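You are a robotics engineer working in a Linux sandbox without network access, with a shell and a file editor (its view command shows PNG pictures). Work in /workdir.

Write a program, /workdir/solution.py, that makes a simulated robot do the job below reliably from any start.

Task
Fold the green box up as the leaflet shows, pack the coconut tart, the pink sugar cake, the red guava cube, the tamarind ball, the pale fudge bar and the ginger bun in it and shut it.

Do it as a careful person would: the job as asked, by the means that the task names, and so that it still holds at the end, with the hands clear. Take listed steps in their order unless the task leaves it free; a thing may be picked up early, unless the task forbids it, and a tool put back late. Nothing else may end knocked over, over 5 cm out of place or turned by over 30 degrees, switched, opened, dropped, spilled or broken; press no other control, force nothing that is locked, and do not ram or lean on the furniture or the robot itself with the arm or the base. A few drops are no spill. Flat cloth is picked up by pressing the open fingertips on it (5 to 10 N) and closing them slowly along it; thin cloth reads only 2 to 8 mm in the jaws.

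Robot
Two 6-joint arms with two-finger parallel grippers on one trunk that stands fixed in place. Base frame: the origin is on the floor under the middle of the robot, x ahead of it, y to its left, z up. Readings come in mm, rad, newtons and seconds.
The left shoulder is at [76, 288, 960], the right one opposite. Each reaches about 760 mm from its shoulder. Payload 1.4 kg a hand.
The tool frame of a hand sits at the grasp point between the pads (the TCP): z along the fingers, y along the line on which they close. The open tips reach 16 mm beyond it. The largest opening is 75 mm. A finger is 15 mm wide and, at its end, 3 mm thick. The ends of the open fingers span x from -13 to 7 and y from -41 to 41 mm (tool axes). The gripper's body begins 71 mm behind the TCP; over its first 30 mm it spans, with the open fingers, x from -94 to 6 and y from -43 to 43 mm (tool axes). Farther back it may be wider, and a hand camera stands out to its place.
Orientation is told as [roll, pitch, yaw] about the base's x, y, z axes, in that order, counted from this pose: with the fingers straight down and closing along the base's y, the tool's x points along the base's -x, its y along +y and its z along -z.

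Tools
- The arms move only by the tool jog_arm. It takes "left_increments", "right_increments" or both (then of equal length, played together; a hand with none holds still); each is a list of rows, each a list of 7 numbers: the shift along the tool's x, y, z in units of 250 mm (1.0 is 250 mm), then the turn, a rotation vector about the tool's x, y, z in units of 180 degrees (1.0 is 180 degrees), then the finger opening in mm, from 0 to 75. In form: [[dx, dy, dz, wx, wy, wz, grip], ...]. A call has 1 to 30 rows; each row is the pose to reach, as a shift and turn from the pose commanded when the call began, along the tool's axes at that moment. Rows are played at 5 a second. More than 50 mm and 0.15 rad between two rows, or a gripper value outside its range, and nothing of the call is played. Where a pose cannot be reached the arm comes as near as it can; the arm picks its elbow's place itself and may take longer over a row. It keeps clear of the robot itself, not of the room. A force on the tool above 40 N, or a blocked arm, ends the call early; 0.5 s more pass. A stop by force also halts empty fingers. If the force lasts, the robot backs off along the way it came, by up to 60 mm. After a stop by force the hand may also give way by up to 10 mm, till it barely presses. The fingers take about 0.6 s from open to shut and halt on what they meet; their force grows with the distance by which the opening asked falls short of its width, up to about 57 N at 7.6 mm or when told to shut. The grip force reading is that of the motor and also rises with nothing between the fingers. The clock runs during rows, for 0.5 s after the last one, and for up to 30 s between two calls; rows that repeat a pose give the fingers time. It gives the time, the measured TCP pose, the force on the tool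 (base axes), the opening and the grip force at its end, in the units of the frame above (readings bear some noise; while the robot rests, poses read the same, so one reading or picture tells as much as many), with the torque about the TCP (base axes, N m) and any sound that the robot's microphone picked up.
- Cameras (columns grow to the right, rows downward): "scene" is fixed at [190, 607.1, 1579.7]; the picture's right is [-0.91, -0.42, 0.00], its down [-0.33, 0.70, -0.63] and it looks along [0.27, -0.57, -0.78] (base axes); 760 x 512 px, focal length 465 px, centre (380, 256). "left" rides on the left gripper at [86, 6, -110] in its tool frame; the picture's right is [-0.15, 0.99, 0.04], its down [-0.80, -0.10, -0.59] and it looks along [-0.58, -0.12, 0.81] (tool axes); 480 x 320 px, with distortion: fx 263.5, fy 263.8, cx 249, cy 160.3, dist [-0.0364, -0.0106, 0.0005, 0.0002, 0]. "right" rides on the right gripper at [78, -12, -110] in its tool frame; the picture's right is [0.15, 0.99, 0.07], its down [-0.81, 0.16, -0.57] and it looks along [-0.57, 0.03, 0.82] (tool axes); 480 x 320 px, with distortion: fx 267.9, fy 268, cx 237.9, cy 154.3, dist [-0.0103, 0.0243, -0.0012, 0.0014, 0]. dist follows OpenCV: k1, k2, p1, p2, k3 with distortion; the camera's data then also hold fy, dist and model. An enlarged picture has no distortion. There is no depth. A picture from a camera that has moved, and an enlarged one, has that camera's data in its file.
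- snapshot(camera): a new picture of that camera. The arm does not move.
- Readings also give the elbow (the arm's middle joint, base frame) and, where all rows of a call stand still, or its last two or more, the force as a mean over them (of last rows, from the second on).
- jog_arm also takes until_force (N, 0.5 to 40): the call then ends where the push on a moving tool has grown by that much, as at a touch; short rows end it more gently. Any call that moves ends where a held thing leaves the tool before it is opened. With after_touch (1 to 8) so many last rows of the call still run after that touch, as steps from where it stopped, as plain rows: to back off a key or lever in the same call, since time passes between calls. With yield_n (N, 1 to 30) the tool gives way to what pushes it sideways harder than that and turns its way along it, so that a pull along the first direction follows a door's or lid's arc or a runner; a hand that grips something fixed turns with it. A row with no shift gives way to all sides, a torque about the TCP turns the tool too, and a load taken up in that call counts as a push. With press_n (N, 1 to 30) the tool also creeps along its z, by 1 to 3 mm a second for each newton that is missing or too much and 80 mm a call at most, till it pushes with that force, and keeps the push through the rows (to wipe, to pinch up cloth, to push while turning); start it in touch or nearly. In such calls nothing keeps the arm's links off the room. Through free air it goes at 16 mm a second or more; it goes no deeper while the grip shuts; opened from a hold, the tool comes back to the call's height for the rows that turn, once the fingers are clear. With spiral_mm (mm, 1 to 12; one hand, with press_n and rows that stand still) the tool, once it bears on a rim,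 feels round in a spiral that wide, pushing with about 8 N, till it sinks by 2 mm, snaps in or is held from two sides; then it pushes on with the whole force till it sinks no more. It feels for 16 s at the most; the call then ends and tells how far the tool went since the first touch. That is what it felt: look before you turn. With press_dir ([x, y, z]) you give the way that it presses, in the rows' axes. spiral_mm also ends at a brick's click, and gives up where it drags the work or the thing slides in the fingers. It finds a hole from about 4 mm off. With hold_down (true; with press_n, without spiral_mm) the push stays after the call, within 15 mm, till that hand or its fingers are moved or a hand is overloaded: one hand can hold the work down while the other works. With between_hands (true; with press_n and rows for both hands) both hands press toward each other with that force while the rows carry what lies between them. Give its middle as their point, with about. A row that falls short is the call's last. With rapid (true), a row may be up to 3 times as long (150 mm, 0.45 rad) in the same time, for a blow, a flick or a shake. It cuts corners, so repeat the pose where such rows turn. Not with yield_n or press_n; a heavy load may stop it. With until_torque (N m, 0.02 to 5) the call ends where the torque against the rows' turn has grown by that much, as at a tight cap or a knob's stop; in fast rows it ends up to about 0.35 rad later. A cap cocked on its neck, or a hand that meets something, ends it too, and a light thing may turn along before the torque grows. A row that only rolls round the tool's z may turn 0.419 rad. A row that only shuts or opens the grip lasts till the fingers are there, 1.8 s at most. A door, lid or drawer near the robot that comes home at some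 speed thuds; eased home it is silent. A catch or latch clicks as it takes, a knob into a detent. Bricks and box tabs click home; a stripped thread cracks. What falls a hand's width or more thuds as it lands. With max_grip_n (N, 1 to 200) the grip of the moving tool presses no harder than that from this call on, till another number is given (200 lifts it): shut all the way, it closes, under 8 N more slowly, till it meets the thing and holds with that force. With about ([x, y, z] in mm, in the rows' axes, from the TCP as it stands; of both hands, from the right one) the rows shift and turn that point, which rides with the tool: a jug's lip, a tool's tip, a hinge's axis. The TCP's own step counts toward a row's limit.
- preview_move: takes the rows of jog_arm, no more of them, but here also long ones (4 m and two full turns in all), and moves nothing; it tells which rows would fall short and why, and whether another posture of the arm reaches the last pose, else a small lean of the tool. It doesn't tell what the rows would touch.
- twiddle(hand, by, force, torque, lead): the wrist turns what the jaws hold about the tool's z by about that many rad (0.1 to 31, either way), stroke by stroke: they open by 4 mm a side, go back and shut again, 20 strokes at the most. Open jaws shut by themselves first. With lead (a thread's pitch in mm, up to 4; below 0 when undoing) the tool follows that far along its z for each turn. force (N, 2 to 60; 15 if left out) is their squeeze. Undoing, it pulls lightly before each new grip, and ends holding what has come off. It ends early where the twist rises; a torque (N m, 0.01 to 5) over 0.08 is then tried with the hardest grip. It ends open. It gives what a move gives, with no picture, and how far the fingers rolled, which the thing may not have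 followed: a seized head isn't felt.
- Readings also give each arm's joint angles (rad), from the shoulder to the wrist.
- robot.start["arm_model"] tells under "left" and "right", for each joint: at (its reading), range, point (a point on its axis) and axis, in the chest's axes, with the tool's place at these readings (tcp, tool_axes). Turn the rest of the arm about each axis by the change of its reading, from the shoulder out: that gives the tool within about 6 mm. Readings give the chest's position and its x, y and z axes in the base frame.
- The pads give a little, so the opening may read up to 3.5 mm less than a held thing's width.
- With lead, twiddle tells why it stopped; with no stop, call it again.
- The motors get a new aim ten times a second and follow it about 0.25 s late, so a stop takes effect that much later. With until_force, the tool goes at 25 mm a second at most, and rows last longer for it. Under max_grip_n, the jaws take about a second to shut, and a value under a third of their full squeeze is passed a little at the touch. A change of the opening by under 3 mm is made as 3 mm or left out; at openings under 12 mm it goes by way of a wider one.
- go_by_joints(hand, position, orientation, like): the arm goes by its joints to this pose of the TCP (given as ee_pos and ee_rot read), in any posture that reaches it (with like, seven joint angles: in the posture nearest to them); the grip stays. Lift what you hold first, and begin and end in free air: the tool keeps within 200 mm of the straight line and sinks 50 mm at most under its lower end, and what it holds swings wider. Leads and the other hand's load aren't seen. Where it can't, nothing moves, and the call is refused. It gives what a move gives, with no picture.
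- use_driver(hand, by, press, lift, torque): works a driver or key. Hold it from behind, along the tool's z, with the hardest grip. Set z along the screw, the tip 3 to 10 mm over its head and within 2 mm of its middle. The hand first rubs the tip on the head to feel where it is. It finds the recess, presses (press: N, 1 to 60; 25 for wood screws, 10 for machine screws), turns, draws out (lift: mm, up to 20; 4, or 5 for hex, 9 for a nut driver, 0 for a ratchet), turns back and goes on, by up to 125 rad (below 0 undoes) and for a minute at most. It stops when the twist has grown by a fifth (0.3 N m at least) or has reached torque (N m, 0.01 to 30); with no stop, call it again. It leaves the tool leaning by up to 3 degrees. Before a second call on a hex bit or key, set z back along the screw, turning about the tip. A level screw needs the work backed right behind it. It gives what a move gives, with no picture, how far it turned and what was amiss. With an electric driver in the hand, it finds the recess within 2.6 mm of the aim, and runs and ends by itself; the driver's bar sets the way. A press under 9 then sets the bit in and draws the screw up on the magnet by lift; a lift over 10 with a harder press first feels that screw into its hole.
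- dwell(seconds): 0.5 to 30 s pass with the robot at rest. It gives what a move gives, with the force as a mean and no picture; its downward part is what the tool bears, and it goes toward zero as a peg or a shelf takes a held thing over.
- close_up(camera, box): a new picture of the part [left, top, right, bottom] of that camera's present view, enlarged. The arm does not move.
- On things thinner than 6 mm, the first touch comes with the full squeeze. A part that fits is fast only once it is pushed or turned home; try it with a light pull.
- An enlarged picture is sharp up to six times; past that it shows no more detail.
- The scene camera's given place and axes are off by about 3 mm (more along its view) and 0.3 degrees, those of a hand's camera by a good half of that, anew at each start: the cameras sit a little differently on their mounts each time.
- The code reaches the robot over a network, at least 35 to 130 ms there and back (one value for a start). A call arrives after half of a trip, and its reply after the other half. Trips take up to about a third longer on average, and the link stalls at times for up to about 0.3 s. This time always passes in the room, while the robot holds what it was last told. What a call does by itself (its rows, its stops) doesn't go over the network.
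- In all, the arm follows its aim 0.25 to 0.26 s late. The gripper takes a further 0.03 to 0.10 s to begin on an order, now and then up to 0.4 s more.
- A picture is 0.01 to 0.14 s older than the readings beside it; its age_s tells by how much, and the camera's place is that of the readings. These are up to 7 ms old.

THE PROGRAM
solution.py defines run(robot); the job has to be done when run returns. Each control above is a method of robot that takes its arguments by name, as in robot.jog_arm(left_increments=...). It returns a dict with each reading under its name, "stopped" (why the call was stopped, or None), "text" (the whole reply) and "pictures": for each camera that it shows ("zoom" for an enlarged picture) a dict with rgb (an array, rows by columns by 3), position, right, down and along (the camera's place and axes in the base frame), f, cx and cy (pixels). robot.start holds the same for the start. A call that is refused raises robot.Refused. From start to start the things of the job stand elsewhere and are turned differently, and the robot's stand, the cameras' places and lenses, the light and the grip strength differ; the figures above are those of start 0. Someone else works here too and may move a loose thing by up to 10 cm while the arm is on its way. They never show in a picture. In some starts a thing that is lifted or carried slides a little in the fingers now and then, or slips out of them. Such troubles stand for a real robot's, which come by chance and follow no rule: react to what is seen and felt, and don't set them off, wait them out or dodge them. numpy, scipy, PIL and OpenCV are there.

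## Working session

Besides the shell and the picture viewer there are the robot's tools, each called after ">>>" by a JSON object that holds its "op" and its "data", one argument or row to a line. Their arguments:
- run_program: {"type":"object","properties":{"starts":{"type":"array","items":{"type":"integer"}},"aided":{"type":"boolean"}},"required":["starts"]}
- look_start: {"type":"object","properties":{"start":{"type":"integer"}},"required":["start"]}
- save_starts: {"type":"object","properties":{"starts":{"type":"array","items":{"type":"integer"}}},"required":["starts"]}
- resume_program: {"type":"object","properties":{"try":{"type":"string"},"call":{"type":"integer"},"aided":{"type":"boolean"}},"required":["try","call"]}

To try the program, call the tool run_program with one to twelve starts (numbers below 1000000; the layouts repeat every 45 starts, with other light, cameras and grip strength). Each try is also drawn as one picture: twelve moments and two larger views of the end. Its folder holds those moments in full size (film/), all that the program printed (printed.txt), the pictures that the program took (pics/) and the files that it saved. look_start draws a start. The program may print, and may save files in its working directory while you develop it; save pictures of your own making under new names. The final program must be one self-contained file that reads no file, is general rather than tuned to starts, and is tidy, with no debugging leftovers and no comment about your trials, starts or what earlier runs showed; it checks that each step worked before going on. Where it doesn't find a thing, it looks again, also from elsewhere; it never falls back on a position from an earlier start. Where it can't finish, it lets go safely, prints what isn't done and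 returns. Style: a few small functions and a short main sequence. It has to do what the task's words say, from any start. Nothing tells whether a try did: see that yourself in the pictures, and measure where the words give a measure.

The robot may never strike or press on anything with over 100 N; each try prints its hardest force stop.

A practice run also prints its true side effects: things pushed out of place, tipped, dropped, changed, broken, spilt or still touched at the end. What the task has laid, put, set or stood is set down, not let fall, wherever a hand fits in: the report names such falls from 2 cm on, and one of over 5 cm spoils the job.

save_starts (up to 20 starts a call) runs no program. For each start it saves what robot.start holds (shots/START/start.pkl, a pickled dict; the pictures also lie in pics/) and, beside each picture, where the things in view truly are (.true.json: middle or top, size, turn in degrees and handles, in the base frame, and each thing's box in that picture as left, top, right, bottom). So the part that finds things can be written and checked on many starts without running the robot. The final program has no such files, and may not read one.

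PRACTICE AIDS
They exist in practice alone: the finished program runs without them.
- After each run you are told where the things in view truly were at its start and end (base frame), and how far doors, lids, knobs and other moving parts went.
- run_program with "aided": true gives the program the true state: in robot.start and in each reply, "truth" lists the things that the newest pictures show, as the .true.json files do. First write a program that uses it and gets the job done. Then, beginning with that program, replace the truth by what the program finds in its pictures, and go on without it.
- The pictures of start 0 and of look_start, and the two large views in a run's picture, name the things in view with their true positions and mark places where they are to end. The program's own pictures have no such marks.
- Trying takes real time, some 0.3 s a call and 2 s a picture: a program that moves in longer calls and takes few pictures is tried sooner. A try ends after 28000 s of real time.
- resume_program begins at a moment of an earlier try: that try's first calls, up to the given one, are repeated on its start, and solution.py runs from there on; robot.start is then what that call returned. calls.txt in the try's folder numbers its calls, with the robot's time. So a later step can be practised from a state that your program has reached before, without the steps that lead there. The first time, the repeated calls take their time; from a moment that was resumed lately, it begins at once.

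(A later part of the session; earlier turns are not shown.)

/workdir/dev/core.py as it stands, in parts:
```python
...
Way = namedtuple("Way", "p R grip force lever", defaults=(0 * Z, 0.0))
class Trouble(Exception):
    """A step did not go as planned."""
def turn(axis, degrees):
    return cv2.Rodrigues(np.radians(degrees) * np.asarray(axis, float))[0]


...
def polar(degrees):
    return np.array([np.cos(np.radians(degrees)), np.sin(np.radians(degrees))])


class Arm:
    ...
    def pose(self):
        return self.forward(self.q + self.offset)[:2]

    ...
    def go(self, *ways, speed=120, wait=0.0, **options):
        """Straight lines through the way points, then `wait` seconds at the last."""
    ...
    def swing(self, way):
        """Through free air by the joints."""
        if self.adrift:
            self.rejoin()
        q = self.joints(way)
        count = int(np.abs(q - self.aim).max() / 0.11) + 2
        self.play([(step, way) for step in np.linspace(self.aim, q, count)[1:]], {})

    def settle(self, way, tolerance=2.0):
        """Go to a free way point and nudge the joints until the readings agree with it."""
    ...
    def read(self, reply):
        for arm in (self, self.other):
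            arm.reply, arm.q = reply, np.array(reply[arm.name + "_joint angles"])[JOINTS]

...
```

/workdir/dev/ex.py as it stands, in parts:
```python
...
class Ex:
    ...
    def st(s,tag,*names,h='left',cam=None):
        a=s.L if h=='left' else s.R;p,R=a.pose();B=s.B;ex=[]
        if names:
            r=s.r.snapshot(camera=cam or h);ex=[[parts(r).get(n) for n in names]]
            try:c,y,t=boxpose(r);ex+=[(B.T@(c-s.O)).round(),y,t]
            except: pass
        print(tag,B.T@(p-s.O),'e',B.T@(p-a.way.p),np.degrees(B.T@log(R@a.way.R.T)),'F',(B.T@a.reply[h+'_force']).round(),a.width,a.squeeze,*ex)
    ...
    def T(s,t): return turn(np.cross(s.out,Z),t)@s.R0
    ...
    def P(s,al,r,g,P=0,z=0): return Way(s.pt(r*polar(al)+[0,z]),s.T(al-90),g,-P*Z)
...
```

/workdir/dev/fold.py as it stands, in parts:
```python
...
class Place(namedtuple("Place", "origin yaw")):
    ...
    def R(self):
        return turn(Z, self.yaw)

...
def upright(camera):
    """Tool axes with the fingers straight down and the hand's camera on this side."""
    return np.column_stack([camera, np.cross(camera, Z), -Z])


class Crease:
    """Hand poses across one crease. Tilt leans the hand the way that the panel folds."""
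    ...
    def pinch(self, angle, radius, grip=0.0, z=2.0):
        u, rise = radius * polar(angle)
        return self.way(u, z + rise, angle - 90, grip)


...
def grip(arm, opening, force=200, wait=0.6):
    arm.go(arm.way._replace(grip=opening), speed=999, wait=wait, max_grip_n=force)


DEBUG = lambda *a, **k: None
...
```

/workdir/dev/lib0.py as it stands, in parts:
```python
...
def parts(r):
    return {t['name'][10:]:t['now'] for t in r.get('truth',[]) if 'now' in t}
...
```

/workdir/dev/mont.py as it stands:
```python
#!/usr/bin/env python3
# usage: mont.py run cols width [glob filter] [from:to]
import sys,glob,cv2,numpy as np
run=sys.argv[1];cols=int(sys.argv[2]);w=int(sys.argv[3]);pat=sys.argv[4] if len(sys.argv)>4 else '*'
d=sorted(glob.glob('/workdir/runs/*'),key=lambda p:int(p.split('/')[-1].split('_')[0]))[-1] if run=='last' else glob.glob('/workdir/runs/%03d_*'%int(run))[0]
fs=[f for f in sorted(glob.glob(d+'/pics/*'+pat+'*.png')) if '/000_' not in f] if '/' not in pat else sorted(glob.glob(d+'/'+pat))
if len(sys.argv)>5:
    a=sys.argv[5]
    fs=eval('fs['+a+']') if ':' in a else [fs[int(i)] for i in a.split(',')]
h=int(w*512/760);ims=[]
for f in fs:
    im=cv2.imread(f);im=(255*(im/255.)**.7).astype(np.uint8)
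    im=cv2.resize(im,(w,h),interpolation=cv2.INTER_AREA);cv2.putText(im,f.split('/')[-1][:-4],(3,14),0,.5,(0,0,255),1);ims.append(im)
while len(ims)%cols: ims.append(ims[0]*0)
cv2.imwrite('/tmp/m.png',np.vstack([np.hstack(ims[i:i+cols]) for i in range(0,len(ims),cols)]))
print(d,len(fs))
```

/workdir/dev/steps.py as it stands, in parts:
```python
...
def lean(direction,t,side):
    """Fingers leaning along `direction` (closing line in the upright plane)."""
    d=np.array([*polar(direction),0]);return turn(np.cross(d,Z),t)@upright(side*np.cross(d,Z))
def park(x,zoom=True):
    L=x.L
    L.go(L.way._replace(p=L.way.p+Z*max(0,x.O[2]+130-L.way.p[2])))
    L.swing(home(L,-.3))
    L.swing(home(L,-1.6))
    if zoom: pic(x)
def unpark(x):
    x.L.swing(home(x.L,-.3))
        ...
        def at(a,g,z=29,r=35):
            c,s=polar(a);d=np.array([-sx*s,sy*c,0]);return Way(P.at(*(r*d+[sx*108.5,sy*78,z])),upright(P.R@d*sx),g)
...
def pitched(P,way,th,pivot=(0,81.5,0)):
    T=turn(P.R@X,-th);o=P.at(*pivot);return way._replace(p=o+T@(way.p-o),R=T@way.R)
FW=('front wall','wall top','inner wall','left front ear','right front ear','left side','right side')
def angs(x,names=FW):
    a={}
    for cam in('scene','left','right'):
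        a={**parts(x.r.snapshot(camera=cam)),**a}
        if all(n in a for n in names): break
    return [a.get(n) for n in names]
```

>>> {"op": "resume_program", "data": {
  "try": "046_start0",
  "call": 362,
  "aided": true
}}

```text
start 0: the program ran to its end; ended at 627 s after 43 calls; force stops 0; side effects: sweet box is still touched; picture: runs/055_start0/film.png
truly, at the start (base frame, mm): green box middle [428.0, 93.0, 738.0], turned 19.0 degrees; coconut tart middle [664.0, -187.0, 751.0], turned -24.0 degrees; green box inside top [427.0, 95.0, 739.0], turned 19.0 degrees; pink sugar cake middle [620.0, -255.0, 752.0], turned -53.0 degrees; red guava cube middle [514.0, -202.0, 752.0], turned 165.0 degrees; tamarind ball middle [566.0, -325.0, 753.0], turned 88.0 degrees; pale fudge bar middle [590.0, -146.0, 750.0], turned -166.0 degrees; ginger bun middle [499.0, -278.0, 752.0], turned 173.0 degrees; green box left side middle [307.0, 51.0, 738.0], turned to 0.0 degrees (shut 90.0, open 0.0); green box left back ear middle [273.0, 149.0, 738.0], turned to 0.0 degrees (shut 90.0, open 0.0); green box left front ear middle [341.0, -48.0, 738.0], turned to 0.0 degrees (shut 90.0, open 0.0); green box back wall middle [394.0, 191.0, 738.0], turned to -0.0 degrees (shut 90.0, open 0.0); green box front wall middle [462.0, -4.0, 738.0], turned to -0.0 degrees (shut 90.0, open 0.0); green box wall top middle [470.0, -28.0, 738.0], turned to -0.0 degrees (shut 90.0, open 0.0); green box left lid wing middle [249.0, 248.0, 738.0], turned to 0.0 degrees (shut 90.0, open 0.0); green box inner wall middle [478.0, -51.0, 738.0], turned to 0.0 degrees (shut 90.0, open 0.0)
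truly, at the end (base frame, mm): green box middle [384.0, 292.0, 738.0], turned -2.0 degrees; coconut tart middle [664.0, -187.0, 751.0], turned -24.0 degrees; green box inside top [384.0, 294.0, 739.0], turned -2.0 degrees; pink sugar cake middle [620.0, -255.0, 752.0], turned -53.0 degrees; red guava cube middle [514.0, -202.0, 752.0], turned 165.0 degrees; tamarind ball middle [566.0, -325.0, 753.0], turned 88.0 degrees; pale fudge bar middle [590.0, -146.0, 750.0], turned -166.0 degrees; ginger bun middle [499.0, -278.0, 752.0], turned 173.0 degrees; green box front wall middle [381.0, 189.0, 741.0], turned to 9.0 degrees (shut 90.0, open 0.0); green box wall top middle [380.0, 165.0, 745.0], turned to 1.2 degrees (shut 90.0, open 0.0); green box left front ear middle [298.0, 216.0, 763.0], turned to 88.4 degrees (shut 90.0, open 0.0); green box inner wall middle [379.0, 141.0, 750.0], turned to 1.2 degrees (shut 90.0, open 0.0); green box right back ear middle [470.0, 369.0, 761.0], turned to 88.7 degrees (shut 90.0, open 0.0); green box back wall middle [387.0, 396.0, 738.0], turned to 0.1 degrees (shut 90.0, open 0.0); green box right side middle [492.0, 289.0, 759.0], turned to 85.0 degrees (shut 90.0, open 0.0); green box right front ear middle [463.0, 211.0, 762.0], turned to 88.0 degrees (shut 90.0, open 0.0)
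truly, parts that move: green box left side turns from 90 (shut) to 0 (open) degrees: 0 at the start, 0 to 92.1 on the way, 81.2 at the end; green box left back ear turns from 90 (shut) to 0 (open) degrees: 0 at the start, 0 to 88.4 on the way, 88.2 at the end; green box left front ear turns from 90 (shut) to 0 (open) degrees: 0 at the start, 0 to 88.5 on the way, 88.4 at the end; green box back wall turns from 90 (shut) to 0 (open) degrees: -0 at the start, -0.1 to 10.9 on the way, 0.1 at the end; green box front wall turns from 90 (shut) to 0 (open) degrees: -0 at the start, -0 to 23.3 on the way, 9 at the end; green box wall top turns from 90 (shut) to 0 (open) degrees: -0 at the start, -0 to 9.2 on the way, 1.2 at the end; green box left lid wing turns from 90 (shut) to 0 (open) degrees: 0 at the start, 0 to 0.4 on the way, 0.4 at the end; green box inner wall turns from 90 (shut) to 0 (open) degrees: 0 at the start, 0 to 7.8 on the way, 1.2 at the end
STATE OFF 1.5
under [ -28.2 -154.5   32.1] e [1.8 1.1 2.8] [ 0.5 -0.2  0.4] F [-4. -4.  4.] 0.0 38.7 [0.0] [ 5. 11. 25.] -1.0 15
down [-106.8   34.9   17.5] e [-0.3 -0.1 -0.5] [-0.7  0.2 -0.6] F [0. 2. 9.] 2.0 57.2 [11.2, 5.5, 4.5, 88.5, 88.1, 92.1, None] [0. 0. 7.] -2.0 2
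(45, 20, 50, 1) [ -27.9 -146.6   40.8] e [  2.1 -16.7 -17.7] [-3.5  1.5 -1.5] F [ 1. -4. -5.] 0.0 38.6 [23.3, 9.2, 7.8, 88.5, 88.1] [-0.  3.  4.] -1.0 1
[10.9, 1.7, 1.7, 88.4, 88.1, 81.2, None]
(65, 25, 50, 2) [-29.1 -99.7  80.8] e [0.9 5.3 8.7] [ 1.5 -0.9  0.6] F [-5. -6.  3.] 0.0 39.1 [9.0, 1.2, 1.3, 88.4, None] [-2. 13.  2.] -2.0 0
(85, 35, 45, 2) [-28.6 -68.9  81. ] e [1.4 5.7 6.4] [ 1.5 -1.   0.6] F [-6. -7.  2.] 0.0 38.7 [9.0, 1.2, 1.3, 88.4, None] [-2. 13.  2.] -2.0 0
(90, 70, 35, 3) [-29.8 -55.2  55.6] e [ 0.2  0.  -6.6] [-0.1 -0.2 -0. ] F [-7. -9.  2.] 0.0 38.7 [9.0, 1.2, 1.2, 88.4, None] [-2. 13.  2.] -2.0 0
(90, 100, 35, 4) [-32.4 -59.9  29.4] e [ -2.4  -9.3 -18.9] [-2.4  0.9 -0.4] F [-7. -9.  1.] 0.0 38.5 [9.0, 1.2, 1.2, 88.4, 88.0] [-2. 13.  2.] -2.0 0
(90, 125, 35, 5) [-30.5 -64.9  17.4] e [ -0.5 -12.7 -18.9] [-3.2  0.7 -0.6] F [0. 1. 3.] 0.0 38.4 [9.0, 1.2, 1.2, 88.4, 88.0] [-2. 13.  2.] -2.0 0
L [17.  37.  -1.8] e [-3.   2.  -4.8] [ 0.5  0.7 -0.1] F [ 4.  1. 15.] 0.0 44.0
[9.0, 1.2, 1.2, 88.4, 88.0, None, 85.0]
```

```bash
cd /workdir && tail -45 runs/055_start0/calls.txt | cut -c1-200; python3 dev/mont.py last 3 480 right 0:6
```

```text
361 572.4 s snapshot
362 572.4 s close_up
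363 572.5 s snapshot
364 575.4 s jog_arm
365 575.5 s snapshot
366 579.1 s jog_arm
367 580.8 s jog_arm
368 581.7 s jog_arm
369 582.7 s jog_arm
370 583.8 s jog_arm
371 585.2 s jog_arm
372 586.9 s jog_arm
373 588.7 s jog_arm
374 590.4 s jog_arm
375 591.8 s jog_arm
376 591.8 s snapshot
377 593.6 s jog_arm
378 593.6 s snapshot
379 600.2 s jog_arm
380 600.9 s jog_arm
381 600.9 s snapshot
382 601.9 s jog_arm
383 604.5 s jog_arm
384 605.8 s jog_arm
385 605.9 s snapshot
386 606.0 s snapshot
387 606.0 s snapshot
388 609.1 s jog_arm
389 611.3 s jog_arm
390 613.1 s jog_arm
391 615.0 s jog_arm
392 615.0 s snapshot
393 616.4 s jog_arm
394 616.4 s snapshot
395 617.8 s jog_arm
396 617.8 s snapshot
397 618.8 s jog_arm
398 618.8 s snapshot
399 619.8 s jog_arm
400 619.8 s snapshot
401 626.4 s jog_arm
402 627.1 s jog_arm
403 627.2 s snapshot
404 627.2 s snapshot
405 627.3 s snapshot
/workdir/runs/055_start0 6
```

View /tmp/m.png

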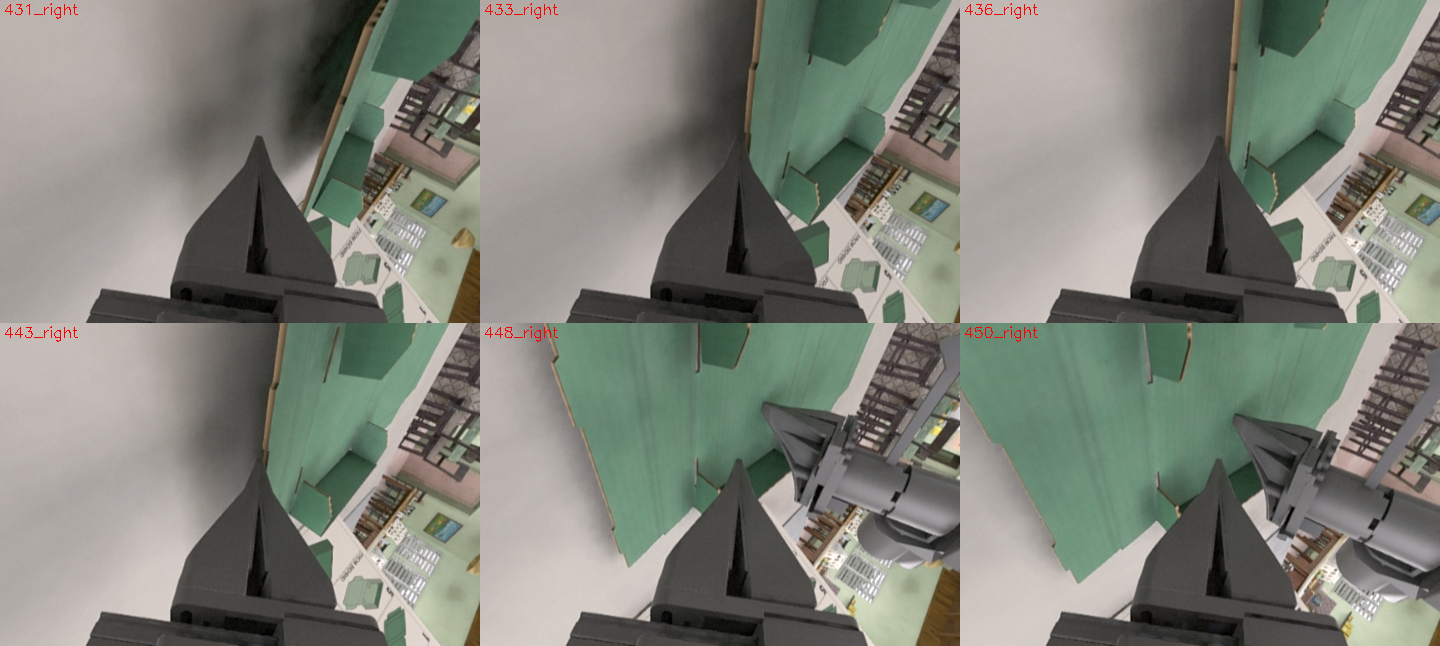

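```bash
cd /workdir && cat > solution.py <<'EOF'
import sys,os
sys.path.insert(0,'/workdir/dev')
from steps import *
def push(x,arm,steps,f,cap):
    for tag,way,n in steps:
        for k in range(3):
            arm.go(way._replace(force=f*n),speed=60)
            err=(way.p-arm.pose()[0])@n;f=float(np.clip(f+.17*err,0,cap))
            if err<7: break
        x.st('%s k%d f%.1f'%(tag,k,f),*FW[:4],h='right')
    return f
def run(robot):
    x=Ex(robot);L,R=x.L,x.R;unpark(x);P=x.look()
    c=Crease(P,(-106.5,35),-X,Y);rest=81
    L.swing(c.pinch(rest,100,45));L.settle(c.pinch(rest,55,45),3);L.go(c.pinch(rest,16,45));grip(L,0)
    w=c.pinch(90,16);L.go(w,pitched(P,w,8),pitched(P,w,19),speed=60)
    def F(u,z,t=50,g=0):
        Rr=lean(P.yaw+80,t,-1);return Way(P.at(-30,-81.5-u,z)-Rr[:,1]*np.sign(Rr[2,1])*g/2,Rr,g)
    N=lambda a:P.R@[0,-polar(a+90)[0],polar(a+90)[1]]
    def C(h,h2,h3,t=50,g=0):
        e=42.5*polar(h)+7.3*polar(h+h2)+41*polar(h+h2+h3)+[0,1.5]
        a=max(h+h2+h3,105-t);p=e-18*polar(a)+4*polar(a-90)
        return (h,h2,h3),F(*p,t,g),N(h+h2+h3)
    R.swing(F(150,60));R.settle(F(110,25),4);R.go(C(26,7,6)[1],speed=60)
    L.go(pitched(P,w,8),c.pinch(rest,16)._replace(force=-3*Z),speed=40);x.st('down',*FW,h='right')
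    f=push(x,R,[C(h,7,6) for h in(35,47,59,70)],3,8)
    R.go(R.way,wait=6);x.st('held',*FW,h='right');x.st('L')
    R.go(C(50,2,2)[1],F(85,35),speed=60)
    grip(L,45);L.go(c.pinch(rest,100,45));print(angs(x),x.look())
EOF
python3 dev/dry.py 386 279 -1
```

```text
[None, None, None, None, None, None, None] Place(origin=array([386. , 279. , 736.3]), yaw=-1.0)
{'w': (272, 'push:7', [-31.0, -105.0, 71.0], [-1.0, 0.2, -0.0], 111), 'z': (46, 'run:24', [-32.0, -192.0, 25.0], [-1.0, 0.2, -0.0], 125), 'b': (95, 'push:7', [-31.0, -105.0, 71.0], [-1.0, 0.2, -0.0], 111)}
```

>>> {"op": "resume_program", "data": {
  "try": "046_start0",
  "call": 362,
  "aided": true
}}

```text
start 0: the program ran to its end; ended at 611 s after 33 calls; force stops 0; side effects: none; picture: runs/056_start0/film.png
truly, at the start (base frame, mm): green box middle [428.0, 93.0, 738.0], turned 19.0 degrees; coconut tart middle [664.0, -187.0, 751.0], turned -24.0 degrees; green box inside top [427.0, 95.0, 739.0], turned 19.0 degrees; pink sugar cake middle [620.0, -255.0, 752.0], turned -53.0 degrees; red guava cube middle [514.0, -202.0, 752.0], turned 165.0 degrees; tamarind ball middle [566.0, -325.0, 753.0], turned 88.0 degrees; pale fudge bar middle [590.0, -146.0, 750.0], turned -166.0 degrees; ginger bun middle [499.0, -278.0, 752.0], turned 173.0 degrees; green box left side middle [307.0, 51.0, 738.0], turned to 0.0 degrees (shut 90.0, open 0.0); green box left back ear middle [273.0, 149.0, 738.0], turned to 0.0 degrees (shut 90.0, open 0.0); green box left front ear middle [341.0, -48.0, 738.0], turned to 0.0 degrees (shut 90.0, open 0.0); green box back wall middle [394.0, 191.0, 738.0], turned to -0.0 degrees (shut 90.0, open 0.0); green box front wall middle [462.0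, -4.0, 738.0], turned to -0.0 degrees (shut 90.0, open 0.0); green box wall top middle [470.0, -28.0, 738.0], turned to -0.0 degrees (shut 90.0, open 0.0); green box left lid wing middle [249.0, 248.0, 738.0], turned to 0.0 degrees (shut 90.0, open 0.0); green box inner wall middle [478.0, -51.0, 738.0], turned to 0.0 degrees (shut 90.0, open 0.0)
truly, at the end (base frame, mm): green box middle [384.0, 286.0, 738.0], turned 1.0 degrees; coconut tart middle [664.0, -187.0, 751.0], turned -24.0 degrees; green box inside top [384.0, 288.0, 739.0], turned 1.0 degrees; pink sugar cake middle [620.0, -255.0, 752.0], turned -53.0 degrees; red guava cube middle [514.0, -202.0, 752.0], turned 165.0 degrees; tamarind ball middle [566.0, -325.0, 753.0], turned 88.0 degrees; pale fudge bar middle [590.0, -146.0, 750.0], turned -166.0 degrees; ginger bun middle [499.0, -278.0, 752.0], turned 173.0 degrees; green box inner wall middle [386.0, 145.0, 776.0], turned to 1.4 degrees (shut 90.0, open 0.0); green box wall top middle [386.0, 165.0, 763.0], turned to 1.4 degrees (shut 90.0, open 0.0); green box front wall middle [385.0, 186.0, 749.0], turned to 32.0 degrees (shut 90.0, open 0.0); green box left side middle [274.0, 285.0, 759.0], turned to 80.3 degrees (shut 90.0, open 0.0); green box left back ear middle [298.0, 364.0, 763.0], turned to 88.2 degrees (shut 90.0, open 0.0); green box left front ear middle [302.0, 206.0, 764.0], turned to 88.5 degrees (shut 90.0, open 0.0); green box right front ear middle [467.0, 208.0, 762.0], turned to 88.1 degrees (shut 90.0, open 0.0); green box back wall middle [383.0, 389.0, 738.0], turned to -0.3 degrees (shut 90.0, open 0.0)
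truly, parts that move: green box left side turns from 90 (shut) to 0 (open) degrees: 0 at the start, 0 to 89.2 on the way, 80.3 at the end; green box left back ear turns from 90 (shut) to 0 (open) degrees: 0 at the start, 0 to 88.4 on the way, 88.2 at the end; green box left front ear turns from 90 (shut) to 0 (open) degrees: 0 at the start, 0 to 88.5 on the way, 88.5 at the end; green box back wall turns from 90 (shut) to 0 (open) degrees: -0 at the start, -0.6 to 13.1 on the way, -0.3 at the end; green box front wall turns from 90 (shut) to 0 (open) degrees: -0 at the start, -0 to 59.7 on the way, 32 at the end; green box wall top turns from 90 (shut) to 0 (open) degrees: -0 at the start, -0 to 8.4 on the way, 1.4 at the end; green box left lid wing turns from 90 (shut) to 0 (open) degrees: 0 at the start, 0 to 0.4 on the way, 0.4 at the end; green box inner wall turns from 90 (shut) to 0 (open) degrees: 0 at the start, 0 to 7 on the way, 1.4 at the end
STATE OFF 1.5
down [ -31.7 -155.    23.8] e [-1.7 -4.4 -9. ] [-1.8  1.2 -0.4] F [-3. -5.  2.] 0.0 39.0 [11.6, 5.8, 4.8, 88.5, 88.1, 87.1, None] [-2. -1. 15.] -1.0 6
(35, 7, 6) k0 f2.6 [ -29.7 -141.6   47. ] e [0.3 0.5 2.8] [ 0.  -0.1  0.1] F [-0. -3. -6.] 0.0 38.7 [23.2, 8.4, 7.0, 88.5] [-1.  3. 20.] 1.0 9
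(47, 7, 6) k0 f3.2 [ -30.6 -132.2   54.2] e [-0.6 -2.5 -2.2] [-0.2  0.5  0.2] F [ 0. -4. -6.] 0.0 38.7 [31.4, 8.4, 7.0, 88.5] [-1.  7. 19.] 1.0 8
(59, 7, 6) k0 f3.7 [ -31.6 -119.3   62.4] e [-1.6 -2.1 -2.8] [-0.5  0.6  0.1] F [-0. -6. -3.] 0.0 38.3 [42.7, 8.4, 6.9, 88.5] [-2. 10. 17.] 1.0 7
(70, 7, 6) k0 f3.5 [ -34.  -103.5   72.6] e [-4.   0.9  1.7] [-0.4  0.2  0.5] F [-4. -9.  1.] 0.0 38.9 [58.9, 7.5, 6.2, 88.5] [-2. 10. 16.] 1.0 7
held [ -34.  -103.4   72.7] e [-4.   1.1  1.8] [-0.4  0.3  0.3] F [-5. -8.  1.] 0.0 38.8 [59.7, 6.5, 5.4, 88.5, 88.1, 86.8, None] [-2.  9. 15.] 1.0 6
L [-112.3   40.1   19.9] e [-3.3  5.1  2.1] [ 0.7 -0.3  1.7] F [1. 3. 1.] 2.0 56.9
[32.0, 1.4, 1.4, 88.5, 88.1, 80.3, None] Place(origin=array([384. , 286. , 736.3]), yaw=1.0)
```

```bash
cd /workdir && cp solution.py dev/front1.py && tail -3 runs/056_start0/calls.txt && python3 - <<'EOF'
s=open('solution.py').read()
i=s.index("def run(robot)")
s=s[:i]+'''def run(robot):
    x=Ex(robot);L,R=x.L,x.R;P=x.look()
    def F(u,z,t=50,g=0):
        Rr=lean(P.yaw+88,t,-1);return Way(P.at(-10,-81.5-u,z)-Rr[:,1]*np.sign(Rr[2,1])*g/2,Rr,g,0*Z,np.sign(Rr[2,1])*g/2)
    N=lambda a:P.R@[0,-polar(a+90)[0],polar(a+90)[1]]
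    def C(h,h2,h3,t=50,g=0):
        e=42.5*polar(h)+7.3*polar(h+h2)+41*polar(h+h2+h3)+[0,1.5]
        a=max(h+h2+h3,105-t);p=e-16*polar(a)+3*polar(a-90)
        return (h,h2,h3),F(*p,t,g),N(h+h2+h3)
    H=lambda z,f=0:Way(P.at(0,35,z),turn(P.R@X,-15)@upright(P.R@-X),0,-f*Z)
    L.swing(H(100));L.settle(H(18),4);L.go(H(3),H(3,20),speed=30)
    R.swing(F(85,35));R.settle(F(75,35),4);R.go(C(33,2,2)[1],speed=50)
    f=push(x,R,[C(h,7,6) for h in(42,55,68)]+[C(80,7,6,45,20),C(92,8,7,40,40)],3,8)
    f=push(x,R,[C(93,h,10,t,45) for h,t in((30,37),(50,34),(70,31),(90,28))]+[C(93,92,h,28,45) for h in(25,40)],f+3,15)
    x.st('L');print(angs(x),x.look())
'''
open('solution.py','w').write(s)
EOF
python3 dev/dry.py 384 286 1
```

```text
393 610.6 s snapshot
394 610.6 s snapshot
395 610.7 s snapshot
[None, None, None, None, None, None, None] Place(origin=array([384. , 286. , 736.3]), yaw=1.0)
{'w': (237, 'push:7', [-11.0, -61.0, 31.0], [-1.0, 0.0, -0.0], 112), 'z': (56, 'run:23', [-8.0, -161.0, 35.0], [-1.0, 0.0, -0.0], 306), 'b': (91, 'push:7', [-11.0, -61.0, 31.0], [-1.0, 0.0, -0.0], 112)}
```

>>> {"op": "resume_program", "data": {
  "try": "056_start0",
  "call": 395,
  "aided": true
}}

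```text
start 0: the program ran to its end; ended at 633 s after 33 calls; force stops 0; side effects: sweet box is still touched; sweet box front is still touched; picture: runs/057_start0/film.png
truly, at the start (base frame, mm): green box middle [428.0, 93.0, 738.0], turned 19.0 degrees; coconut tart middle [664.0, -187.0, 751.0], turned -24.0 degrees; green box inside top [427.0, 95.0, 739.0], turned 19.0 degrees; pink sugar cake middle [620.0, -255.0, 752.0], turned -53.0 degrees; red guava cube middle [514.0, -202.0, 752.0], turned 165.0 degrees; tamarind ball middle [566.0, -325.0, 753.0], turned 88.0 degrees; pale fudge bar middle [590.0, -146.0, 750.0], turned -166.0 degrees; ginger bun middle [499.0, -278.0, 752.0], turned 173.0 degrees; green box left side middle [307.0, 51.0, 738.0], turned to 0.0 degrees (shut 90.0, open 0.0); green box left back ear middle [273.0, 149.0, 738.0], turned to 0.0 degrees (shut 90.0, open 0.0); green box left front ear middle [341.0, -48.0, 738.0], turned to 0.0 degrees (shut 90.0, open 0.0); green box back wall middle [394.0, 191.0, 738.0], turned to -0.0 degrees (shut 90.0, open 0.0); green box front wall middle [462.0, -4.0, 738.0], turned to -0.0 degrees (shut 90.0, open 0.0); green box wall top middle [470.0, -28.0, 738.0], turned to -0.0 degrees (shut 90.0, open 0.0); green box left lid wing middle [249.0, 248.0, 738.0], turned to 0.0 degrees (shut 90.0, open 0.0); green box inner wall middle [478.0, -51.0, 738.0], turned to 0.0 degrees (shut 90.0, open 0.0)
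truly, at the end (base frame, mm): green box middle [384.0, 286.0, 738.0], turned 1.0 degrees; coconut tart middle [664.0, -187.0, 751.0], turned -24.0 degrees; green box inside top [384.0, 288.0, 739.0], turned 1.0 degrees; pink sugar cake middle [620.0, -255.0, 752.0], turned -53.0 degrees; tamarind ball middle [566.0, -325.0, 753.0], turned 88.0 degrees; pale fudge bar middle [590.0, -146.0, 750.0], turned -166.0 degrees; ginger bun middle [499.0, -278.0, 752.0], turned 173.0 degrees; green box front wall middle [385.0, 203.0, 760.0], turned to 86.8 degrees (shut 90.0, open 0.0); green box wall top middle [385.0, 202.0, 784.0], turned to 1.0 degrees (shut 90.0, open 0.0); green box inner wall middle [385.0, 202.0, 809.0], turned to 1.3 degrees (shut 90.0, open 0.0); green box back wall middle [383.0, 389.0, 738.0], turned to 0.0 degrees (shut 90.0, open 0.0); green box left front ear middle [298.0, 206.0, 766.0], turned to 88.7 degrees (shut 90.0, open 0.0); green box right front ear middle [470.0, 208.0, 765.0], turned to 88.7 degrees (shut 90.0, open 0.0); green box left back ear middle [294.0, 364.0, 765.0], turned to 88.2 degrees (shut 90.0, open 0.0); green box right back ear middle [471.0, 366.0, 765.0], turned to 88.7 degrees (shut 90.0, open 0.0); green box left side middle [271.0, 285.0, 759.0], turned to 73.0 degrees (shut 90.0, open 0.0)
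truly, parts that move: green box left side turns from 90 (shut) to 0 (open) degrees: 0 at the start, 0 to 89.2 on the way, 73 at the end; green box left back ear turns from 90 (shut) to 0 (open) degrees: 0 at the start, 0 to 88.4 on the way, 88.2 at the end; green box left front ear turns from 90 (shut) to 0 (open) degrees: 0 at the start, 0 to 88.7 on the way, 88.7 at the end; green box back wall turns from 90 (shut) to 0 (open) degrees: -0 at the start, -0.6 to 13.1 on the way, 0 at the end; green box front wall turns from 90 (shut) to 0 (open) degrees: -0 at the start, -0 to 94 on the way, 86.8 at the end; green box wall top turns from 90 (shut) to 0 (open) degrees: -0 at the start, -0 to 8.4 on the way, 1 at the end; green box left lid wing turns from 90 (shut) to 0 (open) degrees: 0 at the start, 0 to 0.4 on the way, 0.4 at the end; green box inner wall turns from 90 (shut) to 0 (open) degrees: 0 at the start, 0 to 7 on the way, 1.3 at the end
STATE OFF 7.6
(42, 7, 6) k0 f1.3 [ -11.2 -127.6   61.5] e [-1.2  7.   7.3] [ 1.3 -0.5  0.7] F [-1. -2. -4.] 0.0 38.9 [49.7, 2.6, 1.9, 88.5] [0. 0. 2.] 1.0 0
(55, 7, 6) k0 f1.6 [ -12.4 -123.4   64.7] e [-2.4 -2.  -0.1] [0.1 0.3 0.4] F [-6. -6.  1.] 0.0 38.4 [52.4, 3.0, 2.2, 88.5] [0. 0. 2.] 1.0 0
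(68, 7, 6) k0 f2.1 [ -12.4 -109.    72.8] e [-2.4 -2.8  0.6] [-0.4  0.2  0.4] F [-8. -9.  1.] 0.0 38.3 [62.9, 4.3, 3.3, None] [0. 0. 2.] 1.0 0
(80, 7, 6) k0 f1.9 [-12.5 -96.6  74.7] e [-2.3  1.4  6. ] [ 1.  -0.1  0.3] F [-6. -8.  3.] 20.0 0.0 [77.3, 5.0, 3.9, None] [0. 0. 2.] 1.0 0
(92, 8, 7) k0 f1.8 [-11.3 -88.1  65. ] e [-0.8  1.5  1.9] [0.7 0.1 0.3] F [-7. -9.  3.] 39.8 0.2 [89.0, 5.4, 4.3, None] [0. 0. 2.] 1.0 0
(93, 30, 10) k0 f4.5 [-15.9 -92.4  39.7] e [ -5.3 -14.  -17.1] [-3.6  1.6 -0.6] F [ -9. -14.   3.] 45.3 0.0 [91.3, 5.0, 2.5, None] [0. 0. 2.] 1.0 0
(93, 50, 10) k0 f4.6 [-20.  -89.2  41.1] e [ -9.3 -18.1  -8.6] [-3.5  3.3 -0.2] F [-11. -17.   8.] 45.3 0.2 [93.5, 6.6, 2.5, None] [0. 0. 2.] 1.0 0
(93, 70, 10) k0 f1.1 [-15.5 -91.7  16.9] e [ -4.8 -24.6 -23.7] [-5.1  1.9 -0.2] F [ -8. -12.   4.] 45.3 0.0 [93.3, 1.0, 1.3, None] [0. 0. 2.] 1.0 0
(93, 90, 10) k0 f0.0 [-20.1 -91.1  14.6] e [ -9.4 -24.3 -15.7] [-4.6  2.6  0.6] F [ -8. -11.   4.] 45.3 0.1 [89.2, 1.0, 1.3, None] [0. 0. 2.] 1.0 0
(93, 92, 25) k0 f0.0 [-19.6 -92.7  14.9] e [ -8.9 -23.9  -8. ] [-5.   2.8  0.4] F [-1. -4.  0.] 45.3 0.0 [86.8, 1.0, 1.3, None] [0. 0. 2.] 1.0 0
(93, 92, 40) k0 f0.0 [-17.2 -93.3  14.9] e [ -6.5 -21.2  -2.3] [-4.4  2.6  0.1] F [9. 3. 2.] 45.1 0.0 [87.0, 1.0, 1.3, None] [0. 0. 2.] 1.0 0
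L [-4.9 36.9 -2.7] e [-4.9  1.9 -5.7] [ 0.4  1.  -0.3] F [ 2. -1. 24.] 0.0 43.3
[86.9, 1.0, 1.3, 88.7, 88.7, 73.0, 76.1] Place(origin=array([384. , 286. , 736.3]), yaw=1.0)
```

```bash
cd /workdir && cat >> dev/fold.py <<'EOF'


def follow(arm, path, push, limit, ahead=4):
    """Push along a dense path, with the force raised until the card gives way.

    The force of each way point is the unit direction to push in."""
    points, here, aside = np.array([way.p for way in path]), 0, 0 * Z
    for _ in range(len(path)):
        aim, normal = path[min(here + ahead, len(path) - 1)], path[here].force
        aside = aside - normal * (aside @ normal)
        arm.go(aim._replace(force=push * normal + aside), speed=60)
        p = arm.pose()[0]
        here = int(np.linalg.norm(points - p, axis=1).argmin())
        DEBUG("%d/%d f%.1f s%.1f" % (here, len(path), push, np.linalg.norm(aside)))
        if here >= len(path) - 2:
            return push
        aside += 0.08 * (points[here] - p)
        push = np.clip(push + 0.17 * (aim.p - p) @ normal, 0, limit)
    raise Trouble("the card does not give way")
EOF
cat >> dev/steps.py <<'EOF'
def brief(x,h,names):
    def f(tag):
        a=x.L if h=='left' else x.R;p,_=a.pose();t=parts(x.r.snapshot(camera=h))
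        print(tag,'e',*(x.B.T@(p-a.way.p)).round().astype(int),'|',*(t.get(n) for n in names))
    fold.DEBUG=f;return f
EOF
cat > solution.py <<'EOF'
import sys,os
sys.path.insert(0,'/workdir/dev')
from steps import *
def run(robot):
    x=Ex(robot);L,R=x.L,x.R;P=x.look();brief(x,'right',FW[:3])
    def F(u,z,t=50,g=40):
        Rr=lean(P.yaw+88,t,-1);return Way(P.at(-10,-81.5-u,z)-Rr[:,1]*np.sign(Rr[2,1])*g/2,Rr,g,0*Z,np.sign(Rr[2,1])*g/2)
    N=lambda a:P.R@[0,-polar(a+90)[0],polar(a+90)[1]]
    def C(h,h2,h3,t=50):
        e=42.5*polar(h)+7.3*polar(h+h2)+41*polar(h+h2+h3)+[0,1.5]
        a=max(h+h2+h3,105-t);p=e-14*polar(a)+3*polar(a-90)
        return F(*p,t)._replace(force=N(h+h2+h3))
    def path(*keys): return [C(*v) for a,b in zip(keys,keys[1:]) for v in np.linspace(a,b,int(np.linalg.norm(C(*a).p-C(*b).p)/2)+1,endpoint=False)]
    H=lambda z,f=0:Way(P.at(0,35,z),turn(P.R@X,-15)@upright(P.R@-X),0,-f*Z)
    L.swing(H(100));L.settle(H(18),4);L.go(H(3),H(3,20),speed=30)
    R.swing(F(95,45));R.settle(F(82,42),4);R.go(C(33,2,2)._replace(force=0*Z),speed=50)
    try: follow(R,path((33,2,2,50),(65,6,5,45),(91,7,6,32),(93,50,10,28),(93,92,10,28),(93,92,40,28)),1.5,15)
    except Trouble as e: print(e)
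    x.st('L');print(angs(x),x.look())
EOF
python3 dev/dry.py 384 286 1 | tail -3
```

```text
the right hand cannot reach [375. 219. 787.]
[None, None, None, None, None, None, None] Place(origin=array([384. , 286. , 736.3]), yaw=1.0)
{'w': (245, 'follow:103', [-10.0, -65.0, 57.0], [-1.0, 0.0, -0.0], 306), 'z': (46, 'run:16', [-9.0, -157.0, 25.0], [-1.0, 0.0, -0.0], 306), 'b': (102, 'follow:103', [-10.0, -65.0, 57.0], [-1.0, 0.0, -0.0], 306)}
```

```bash
cd /workdir && sed -i 's/(91,7,6,32),(93,50,10,28),(93,92,10,28),(93,92,40,28)/(91,7,6,36),(93,50,10,33),(93,92,10,32),(93,92,40,31)/' solution.py && python3 dev/dry.py 384 286 1 | tail -3
```

```text
78/79 f1.5 s0.0 e 0 0 0 | None None None
[None, None, None, None, None, None, None] Place(origin=array([384. , 286. , 736.3]), yaw=1.0)
{'w': (243, 'follow:103', [-11.0, -56.0, 29.0], [-1.0, 0.0, -0.0], 112), 'z': (46, 'run:16', [-9.0, -157.0, 25.0], [-1.0, 0.0, -0.0], 306), 'b': (92, 'follow:103', [-11.0, -59.0, 21.0], [-1.0, 0.0, 0.0], 112)}
```

>>> {"op": "resume_program", "data": {
  "try": "056_start0",
  "call": 395,
  "aided": true
}}

```text
start 0: the program ran to its end; ended at 673 s after 137 calls; force stops 0; side effects: sweet box is still touched; sweet box inner is still touched; picture: runs/058_start0/film.png
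truly, at the start (base frame, mm): green box middle [428.0, 93.0, 738.0], turned 19.0 degrees; coconut tart middle [664.0, -187.0, 751.0], turned -24.0 degrees; green box inside top [427.0, 95.0, 739.0], turned 19.0 degrees; pink sugar cake middle [620.0, -255.0, 752.0], turned -53.0 degrees; red guava cube middle [514.0, -202.0, 752.0], turned 165.0 degrees; tamarind ball middle [566.0, -325.0, 753.0], turned 88.0 degrees; pale fudge bar middle [590.0, -146.0, 750.0], turned -166.0 degrees; ginger bun middle [499.0, -278.0, 752.0], turned 173.0 degrees; green box left side middle [307.0, 51.0, 738.0], turned to 0.0 degrees (shut 90.0, open 0.0); green box left back ear middle [273.0, 149.0, 738.0], turned to 0.0 degrees (shut 90.0, open 0.0); green box left front ear middle [341.0, -48.0, 738.0], turned to 0.0 degrees (shut 90.0, open 0.0); green box back wall middle [394.0, 191.0, 738.0], turned to -0.0 degrees (shut 90.0, open 0.0); green box front wall middle [462.0, -4.0, 738.0], turned to -0.0 degrees (shut 90.0, open 0.0); green box wall top middle [470.0, -28.0, 738.0], turned to -0.0 degrees (shut 90.0, open 0.0); green box left lid wing middle [249.0, 248.0, 738.0], turned to 0.0 degrees (shut 90.0, open 0.0); green box inner wall middle [478.0, -51.0, 738.0], turned to 0.0 degrees (shut 90.0, open 0.0)
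truly, at the end (base frame, mm): green box middle [385.0, 286.0, 738.0], turned 1.0 degrees; coconut tart middle [664.0, -187.0, 751.0], turned -24.0 degrees; green box inside top [385.0, 288.0, 739.0], turned 1.0 degrees; pink sugar cake middle [620.0, -255.0, 752.0], turned -53.0 degrees; red guava cube middle [514.0, -202.0, 752.0], turned 165.0 degrees; tamarind ball middle [566.0, -325.0, 753.0], turned 88.0 degrees; pale fudge bar middle [590.0, -146.0, 750.0], turned -166.0 degrees; ginger bun middle [499.0, -278.0, 752.0], turned 173.0 degrees; green box front wall middle [386.0, 204.0, 760.0], turned to 88.9 degrees (shut 90.0, open 0.0); green box wall top middle [386.0, 207.0, 781.0], turned to 97.5 degrees (shut 90.0, open 0.0); green box inner wall middle [385.0, 226.0, 765.0], turned to 37.7 degrees (shut 90.0, open 0.0); green box back wall middle [383.0, 389.0, 738.0], turned to 0.0 degrees (shut 90.0, open 0.0); green box left back ear middle [302.0, 364.0, 759.0], turned to 88.2 degrees (shut 90.0, open 0.0); green box right back ear middle [465.0, 366.0, 759.0], turned to 88.7 degrees (shut 90.0, open 0.0); green box left side middle [279.0, 285.0, 760.0], turned to 91.0 degrees (shut 90.0, open 0.0); green box right side middle [491.0, 288.0, 760.0], turned to 91.4 degrees (shut 90.0, open 0.0)
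truly, parts that move: green box left side turns from 90 (shut) to 0 (open) degrees: 0 at the start, 0 to 91 on the way, 91 at the end; green box left back ear turns from 90 (shut) to 0 (open) degrees: 0 at the start, 0 to 88.2 on the way, 88.2 at the end; green box left front ear turns from 90 (shut) to 0 (open) degrees: 0 at the start, 0 to 113.1 on the way, 90.6 at the end; green box back wall turns from 90 (shut) to 0 (open) degrees: -0 at the start, -0.3 to -0 on the way, 0 at the end; green box front wall turns from 90 (shut) to 0 (open) degrees: -0 at the start, -0 to 93.4 on the way, 88.9 at the end; green box wall top turns from 90 (shut) to 0 (open) degrees: -0 at the start, -0 to 97.5 on the way, 97.5 at the end; green box left lid wing turns from 90 (shut) to 0 (open) degrees: 0 at the start, 0 to 0 on the way, 0 at the end; green box inner wall turns from 90 (shut) to 0 (open) degrees: 0 at the start, 0 to 37.9 on the way, 37.7 at the end
 4.6 3.6
35/79 f1.7 s0.1 e -1 0 3 | 74.6 4.8 3.7
40/79 f1.7 s0.3 e -1 1 4 | 80.6 4.8 3.8
44/79 f1.5 s0.5 e 1 1 2 | 87.4 4.9 3.8
46/79 f1.3 s0.6 e 1 -4 -2 | 89.5 4.8 3.8
48/79 f2.0 s0.4 e 0 -5 -1 | 90.6 6.3 4.6
50/79 f2.7 s0.2 e -3 -5 0 | 91.1 9.7 7.3
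51/79 f3.4 s0.4 e -3 -6 3 | 91.7 11.1 8.4
52/79 f4.4 s0.7 e -3 -5 3 | 92.4 12.9 9.8
54/79 f5.4 s1.0 e -4 -3 3 | 93.0 15.3 11.6
56/79 f6.2 s1.3 e -5 -1 3 | 93.3 24.8 12.1
59/79 f6.7 s1.7 e -6 1 2 | 93.4 37.5 12.1
63/79 f6.9 s2.1 e -5 1 0 | 93.2 52.7 12.1
65/79 f6.8 s2.5 e -5 0 3 | 92.8 62.4 12.1
66/79 f7.3 s2.9 e -6 1 6 | 92.6 65.8 12.1
67/79 f8.3 s3.4 e -5 0 6 | 92.4 68.1 12.1
68/79 f9.3 s3.7 e -4 0 7 | 92.3 69.0 12.7
68/79 f10.4 s4.0 e -3 -1 8 | 92.1 70.0 13.1
69/79 f11.7 s4.3 e -3 -1 6 | 92.0 70.9 14.0
69/79 f12.7 s4.5 e -2 -1 7 | 91.6 72.7 14.5
73/79 f13.9 s4.6 e -3 -1 1 | 91.6 83.3 13.9
74/79 f14.0 s4.9 e -1 0 6 | 91.6 84.2 13.8
75/79 f14.9 s4.9 e 0 0 6 | 91.6 85.0 13.8
74/79 f15.0 s5.0 e 1 2 9 | 91.6 85.1 13.8
75/79 f15.0 s4.9 e 0 1 7 | 91.6 85.2 13.8
74/79 f15.0 s5.0 e 0 1 7 | 91.6 85.3 13.8
74/79 f15.0 s5.0 e 0 2 8 | 91.5 85.4 13.8
74/79 f15.0 s5.0 e 0 2 8 | 91.5 85.5 13.8
74/79 f15.0 s5.1 e 0 2 8 | 91.5 85.5 13.8
74/79 f15.0 s5.1 e 0 2 8 | 91.5 85.6 13.8
74/79 f15.0 s5.2 e 0 2 8 | 91.5 85.8 13.8
74/79 f15.0 s5.2 e 0 2 7 | 91.5 85.9 13.8
74/79 f15.0 s5.3 e 0 2 7 | 91.5 86.0 13.8
74/79 f15.0 s5.3 e 0 2 7 | 91.5 86.1 13.8
74/79 f15.0 s5.4 e -1 2 8 | 91.5 86.2 13.8
75/79 f15.0 s5.5 e -2 1 6 | 91.5 86.3 13.9
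75/79 f15.0 s5.7 e 0 1 7 | 91.5 86.4 13.9
75/79 f15.0 s5.7 e 0 1 6 | 91.5 86.5 13.9
74/79 f15.0 s5.8 e 0 2 8 | 91.5 86.6 14.0
74/79 f15.0 s5.9 e 0 2 8 | 91.4 86.7 14.1
75/79 f15.0 s6.0 e 0 2 6 | 91.4 86.8 14.2
75/79 f15.0 s6.0 e 0 2 6 | 91.4 86.8 14.3
75/79 f15.0 s6.1 e 0 2 6 | 91.4 86.9 14.5
74/79 f15.0 s6.2 e 0 2 7 | 91.4 86.9 14.7
75/79 f15.0 s6.3 e 0 1 7 | 91.4 87.0 15.0
74/79 f15.0 s6.4 e 0 2 7 | 91.4 87.0 15.4
74/79 f15.0 s6.4 e 0 3 7 | 91.4 87.0 15.7
75/79 f15.0 s6.5 e -1 2 6 | 91.4 87.0 16.1
76/79 f15.0 s6.5 e 0 1 5 | 91.3 87.0 16.6
76/79 f15.0 s6.6 e 0 0 4 | 91.3 86.9 17.3
76/79 f15.0 s6.6 e 0 1 4 | 91.3 86.9 17.9
75/79 f15.0 s6.7 e 0 2 5 | 91.3 86.8 19.1
75/79 f15.0 s6.7 e 1 4 5 | 91.2 86.5 20.5
76/79 f15.0 s6.6 e 3 4 3 | 91.2 85.9 23.1
76/79 f15.0 s6.3 e 4 5 1 | 91.1 84.8 27.6
78/79 f15.0 s5.8 e 6 1 -10 | 88.9 97.5 37.8
L [-3.5 37.  -2.5] e [-3.5  2.  -5.5] [ 0.4  0.8 -0.3] F [ 2. -0. 22.] 0.0 43.7
[88.9, 97.5, 37.8, 90.6, 91.1, 91.0, 91.4] Place(origin=array([385. , 286. , 736.3]), yaw=1.0)
```

```bash
cd /workdir && cp solution.py dev/front2.py && tail -2 runs/058_start0/calls.txt && python3 dev/mont.py last 3 480 right 16,20,24,28,58,61
```

```text
531 673.2 s snapshot
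532 673.2 s snapshot
/workdir/runs/058_start0 6
```

View /tmp/m.png

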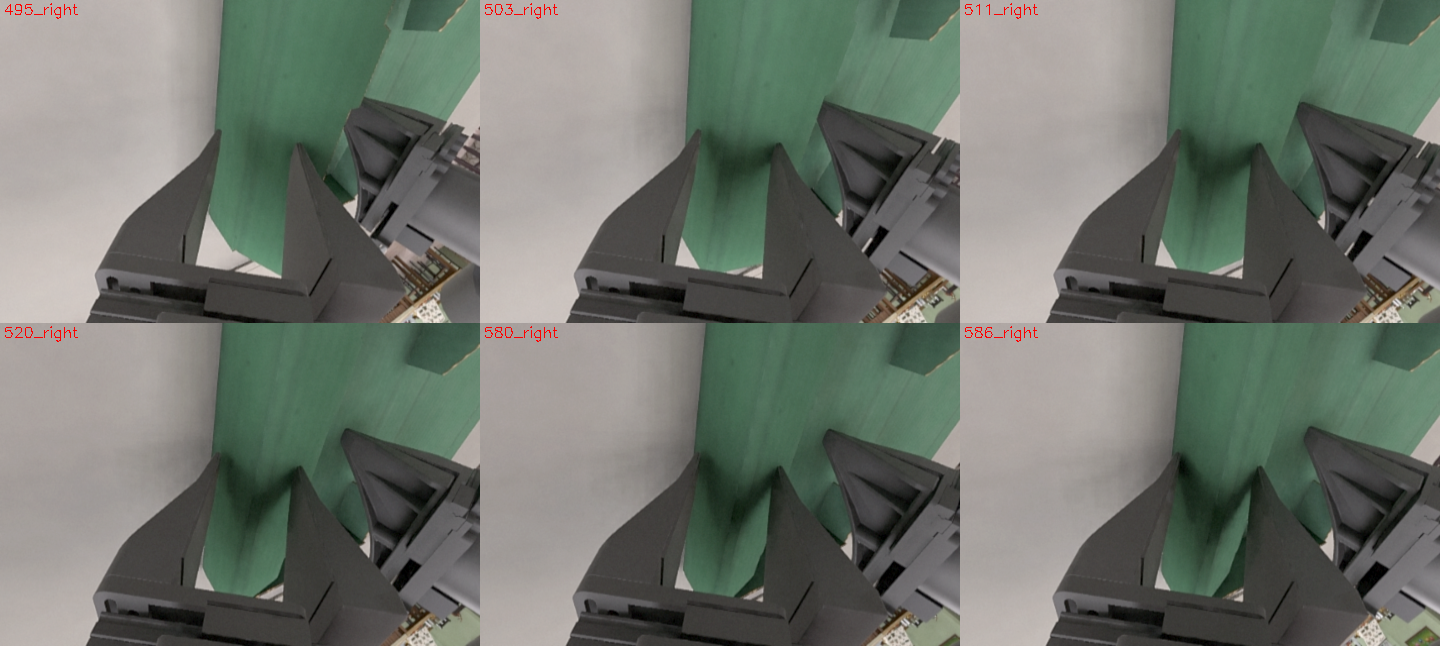

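```bash
cd /workdir && cat > solution.py <<'EOF'
import sys,os
sys.path.insert(0,'/workdir/dev')
from steps import *
def run(robot):
    x=Ex(robot);L,R=x.L,x.R;P=x.look()
    L.go(L.way._replace(force=0*Z),L.way._replace(force=0*Z,p=L.way.p+P.R@[0,40,130]))
    W=lambda u,z,g,f,t=31:Way(P.at(-10,-81.5-u,z),lean(P.yaw+88,t,-1),g,-f*Z)
    x.st('0',*FW,h='right')
    for a in((-10,14,30,13),(-9,14,20,9),(-7,14,12,6),(-5,14,0,5)):
        R.go(W(*a),wait=.6,max_grip_n=200);x.st(a,*FW,h='right');print([l for l in R.reply['text'].split('\n') if 'sound' in l.lower() or 'click' in l.lower()])
    print(R.reply.keys())
    R.go(R.way,wait=5);x.st('held',*FW,h='right')
    R.go(W(-7,16,45,0),speed=20);R.go(W(25,80,45,0));print(angs(x),x.look())
    R.go(W(250,120,45,0));park(x)
EOF
python3 dev/dry.py 384 286 1 2>&1| tail -3
```

```text
  File "/workdir/dev/core.py", line 93, in joints
    raise Trouble(f"the {self.name} hand cannot reach {np.round(way.p)}")
core.Trouble: the left hand cannot reach [ 203.  543. 1041.]
```

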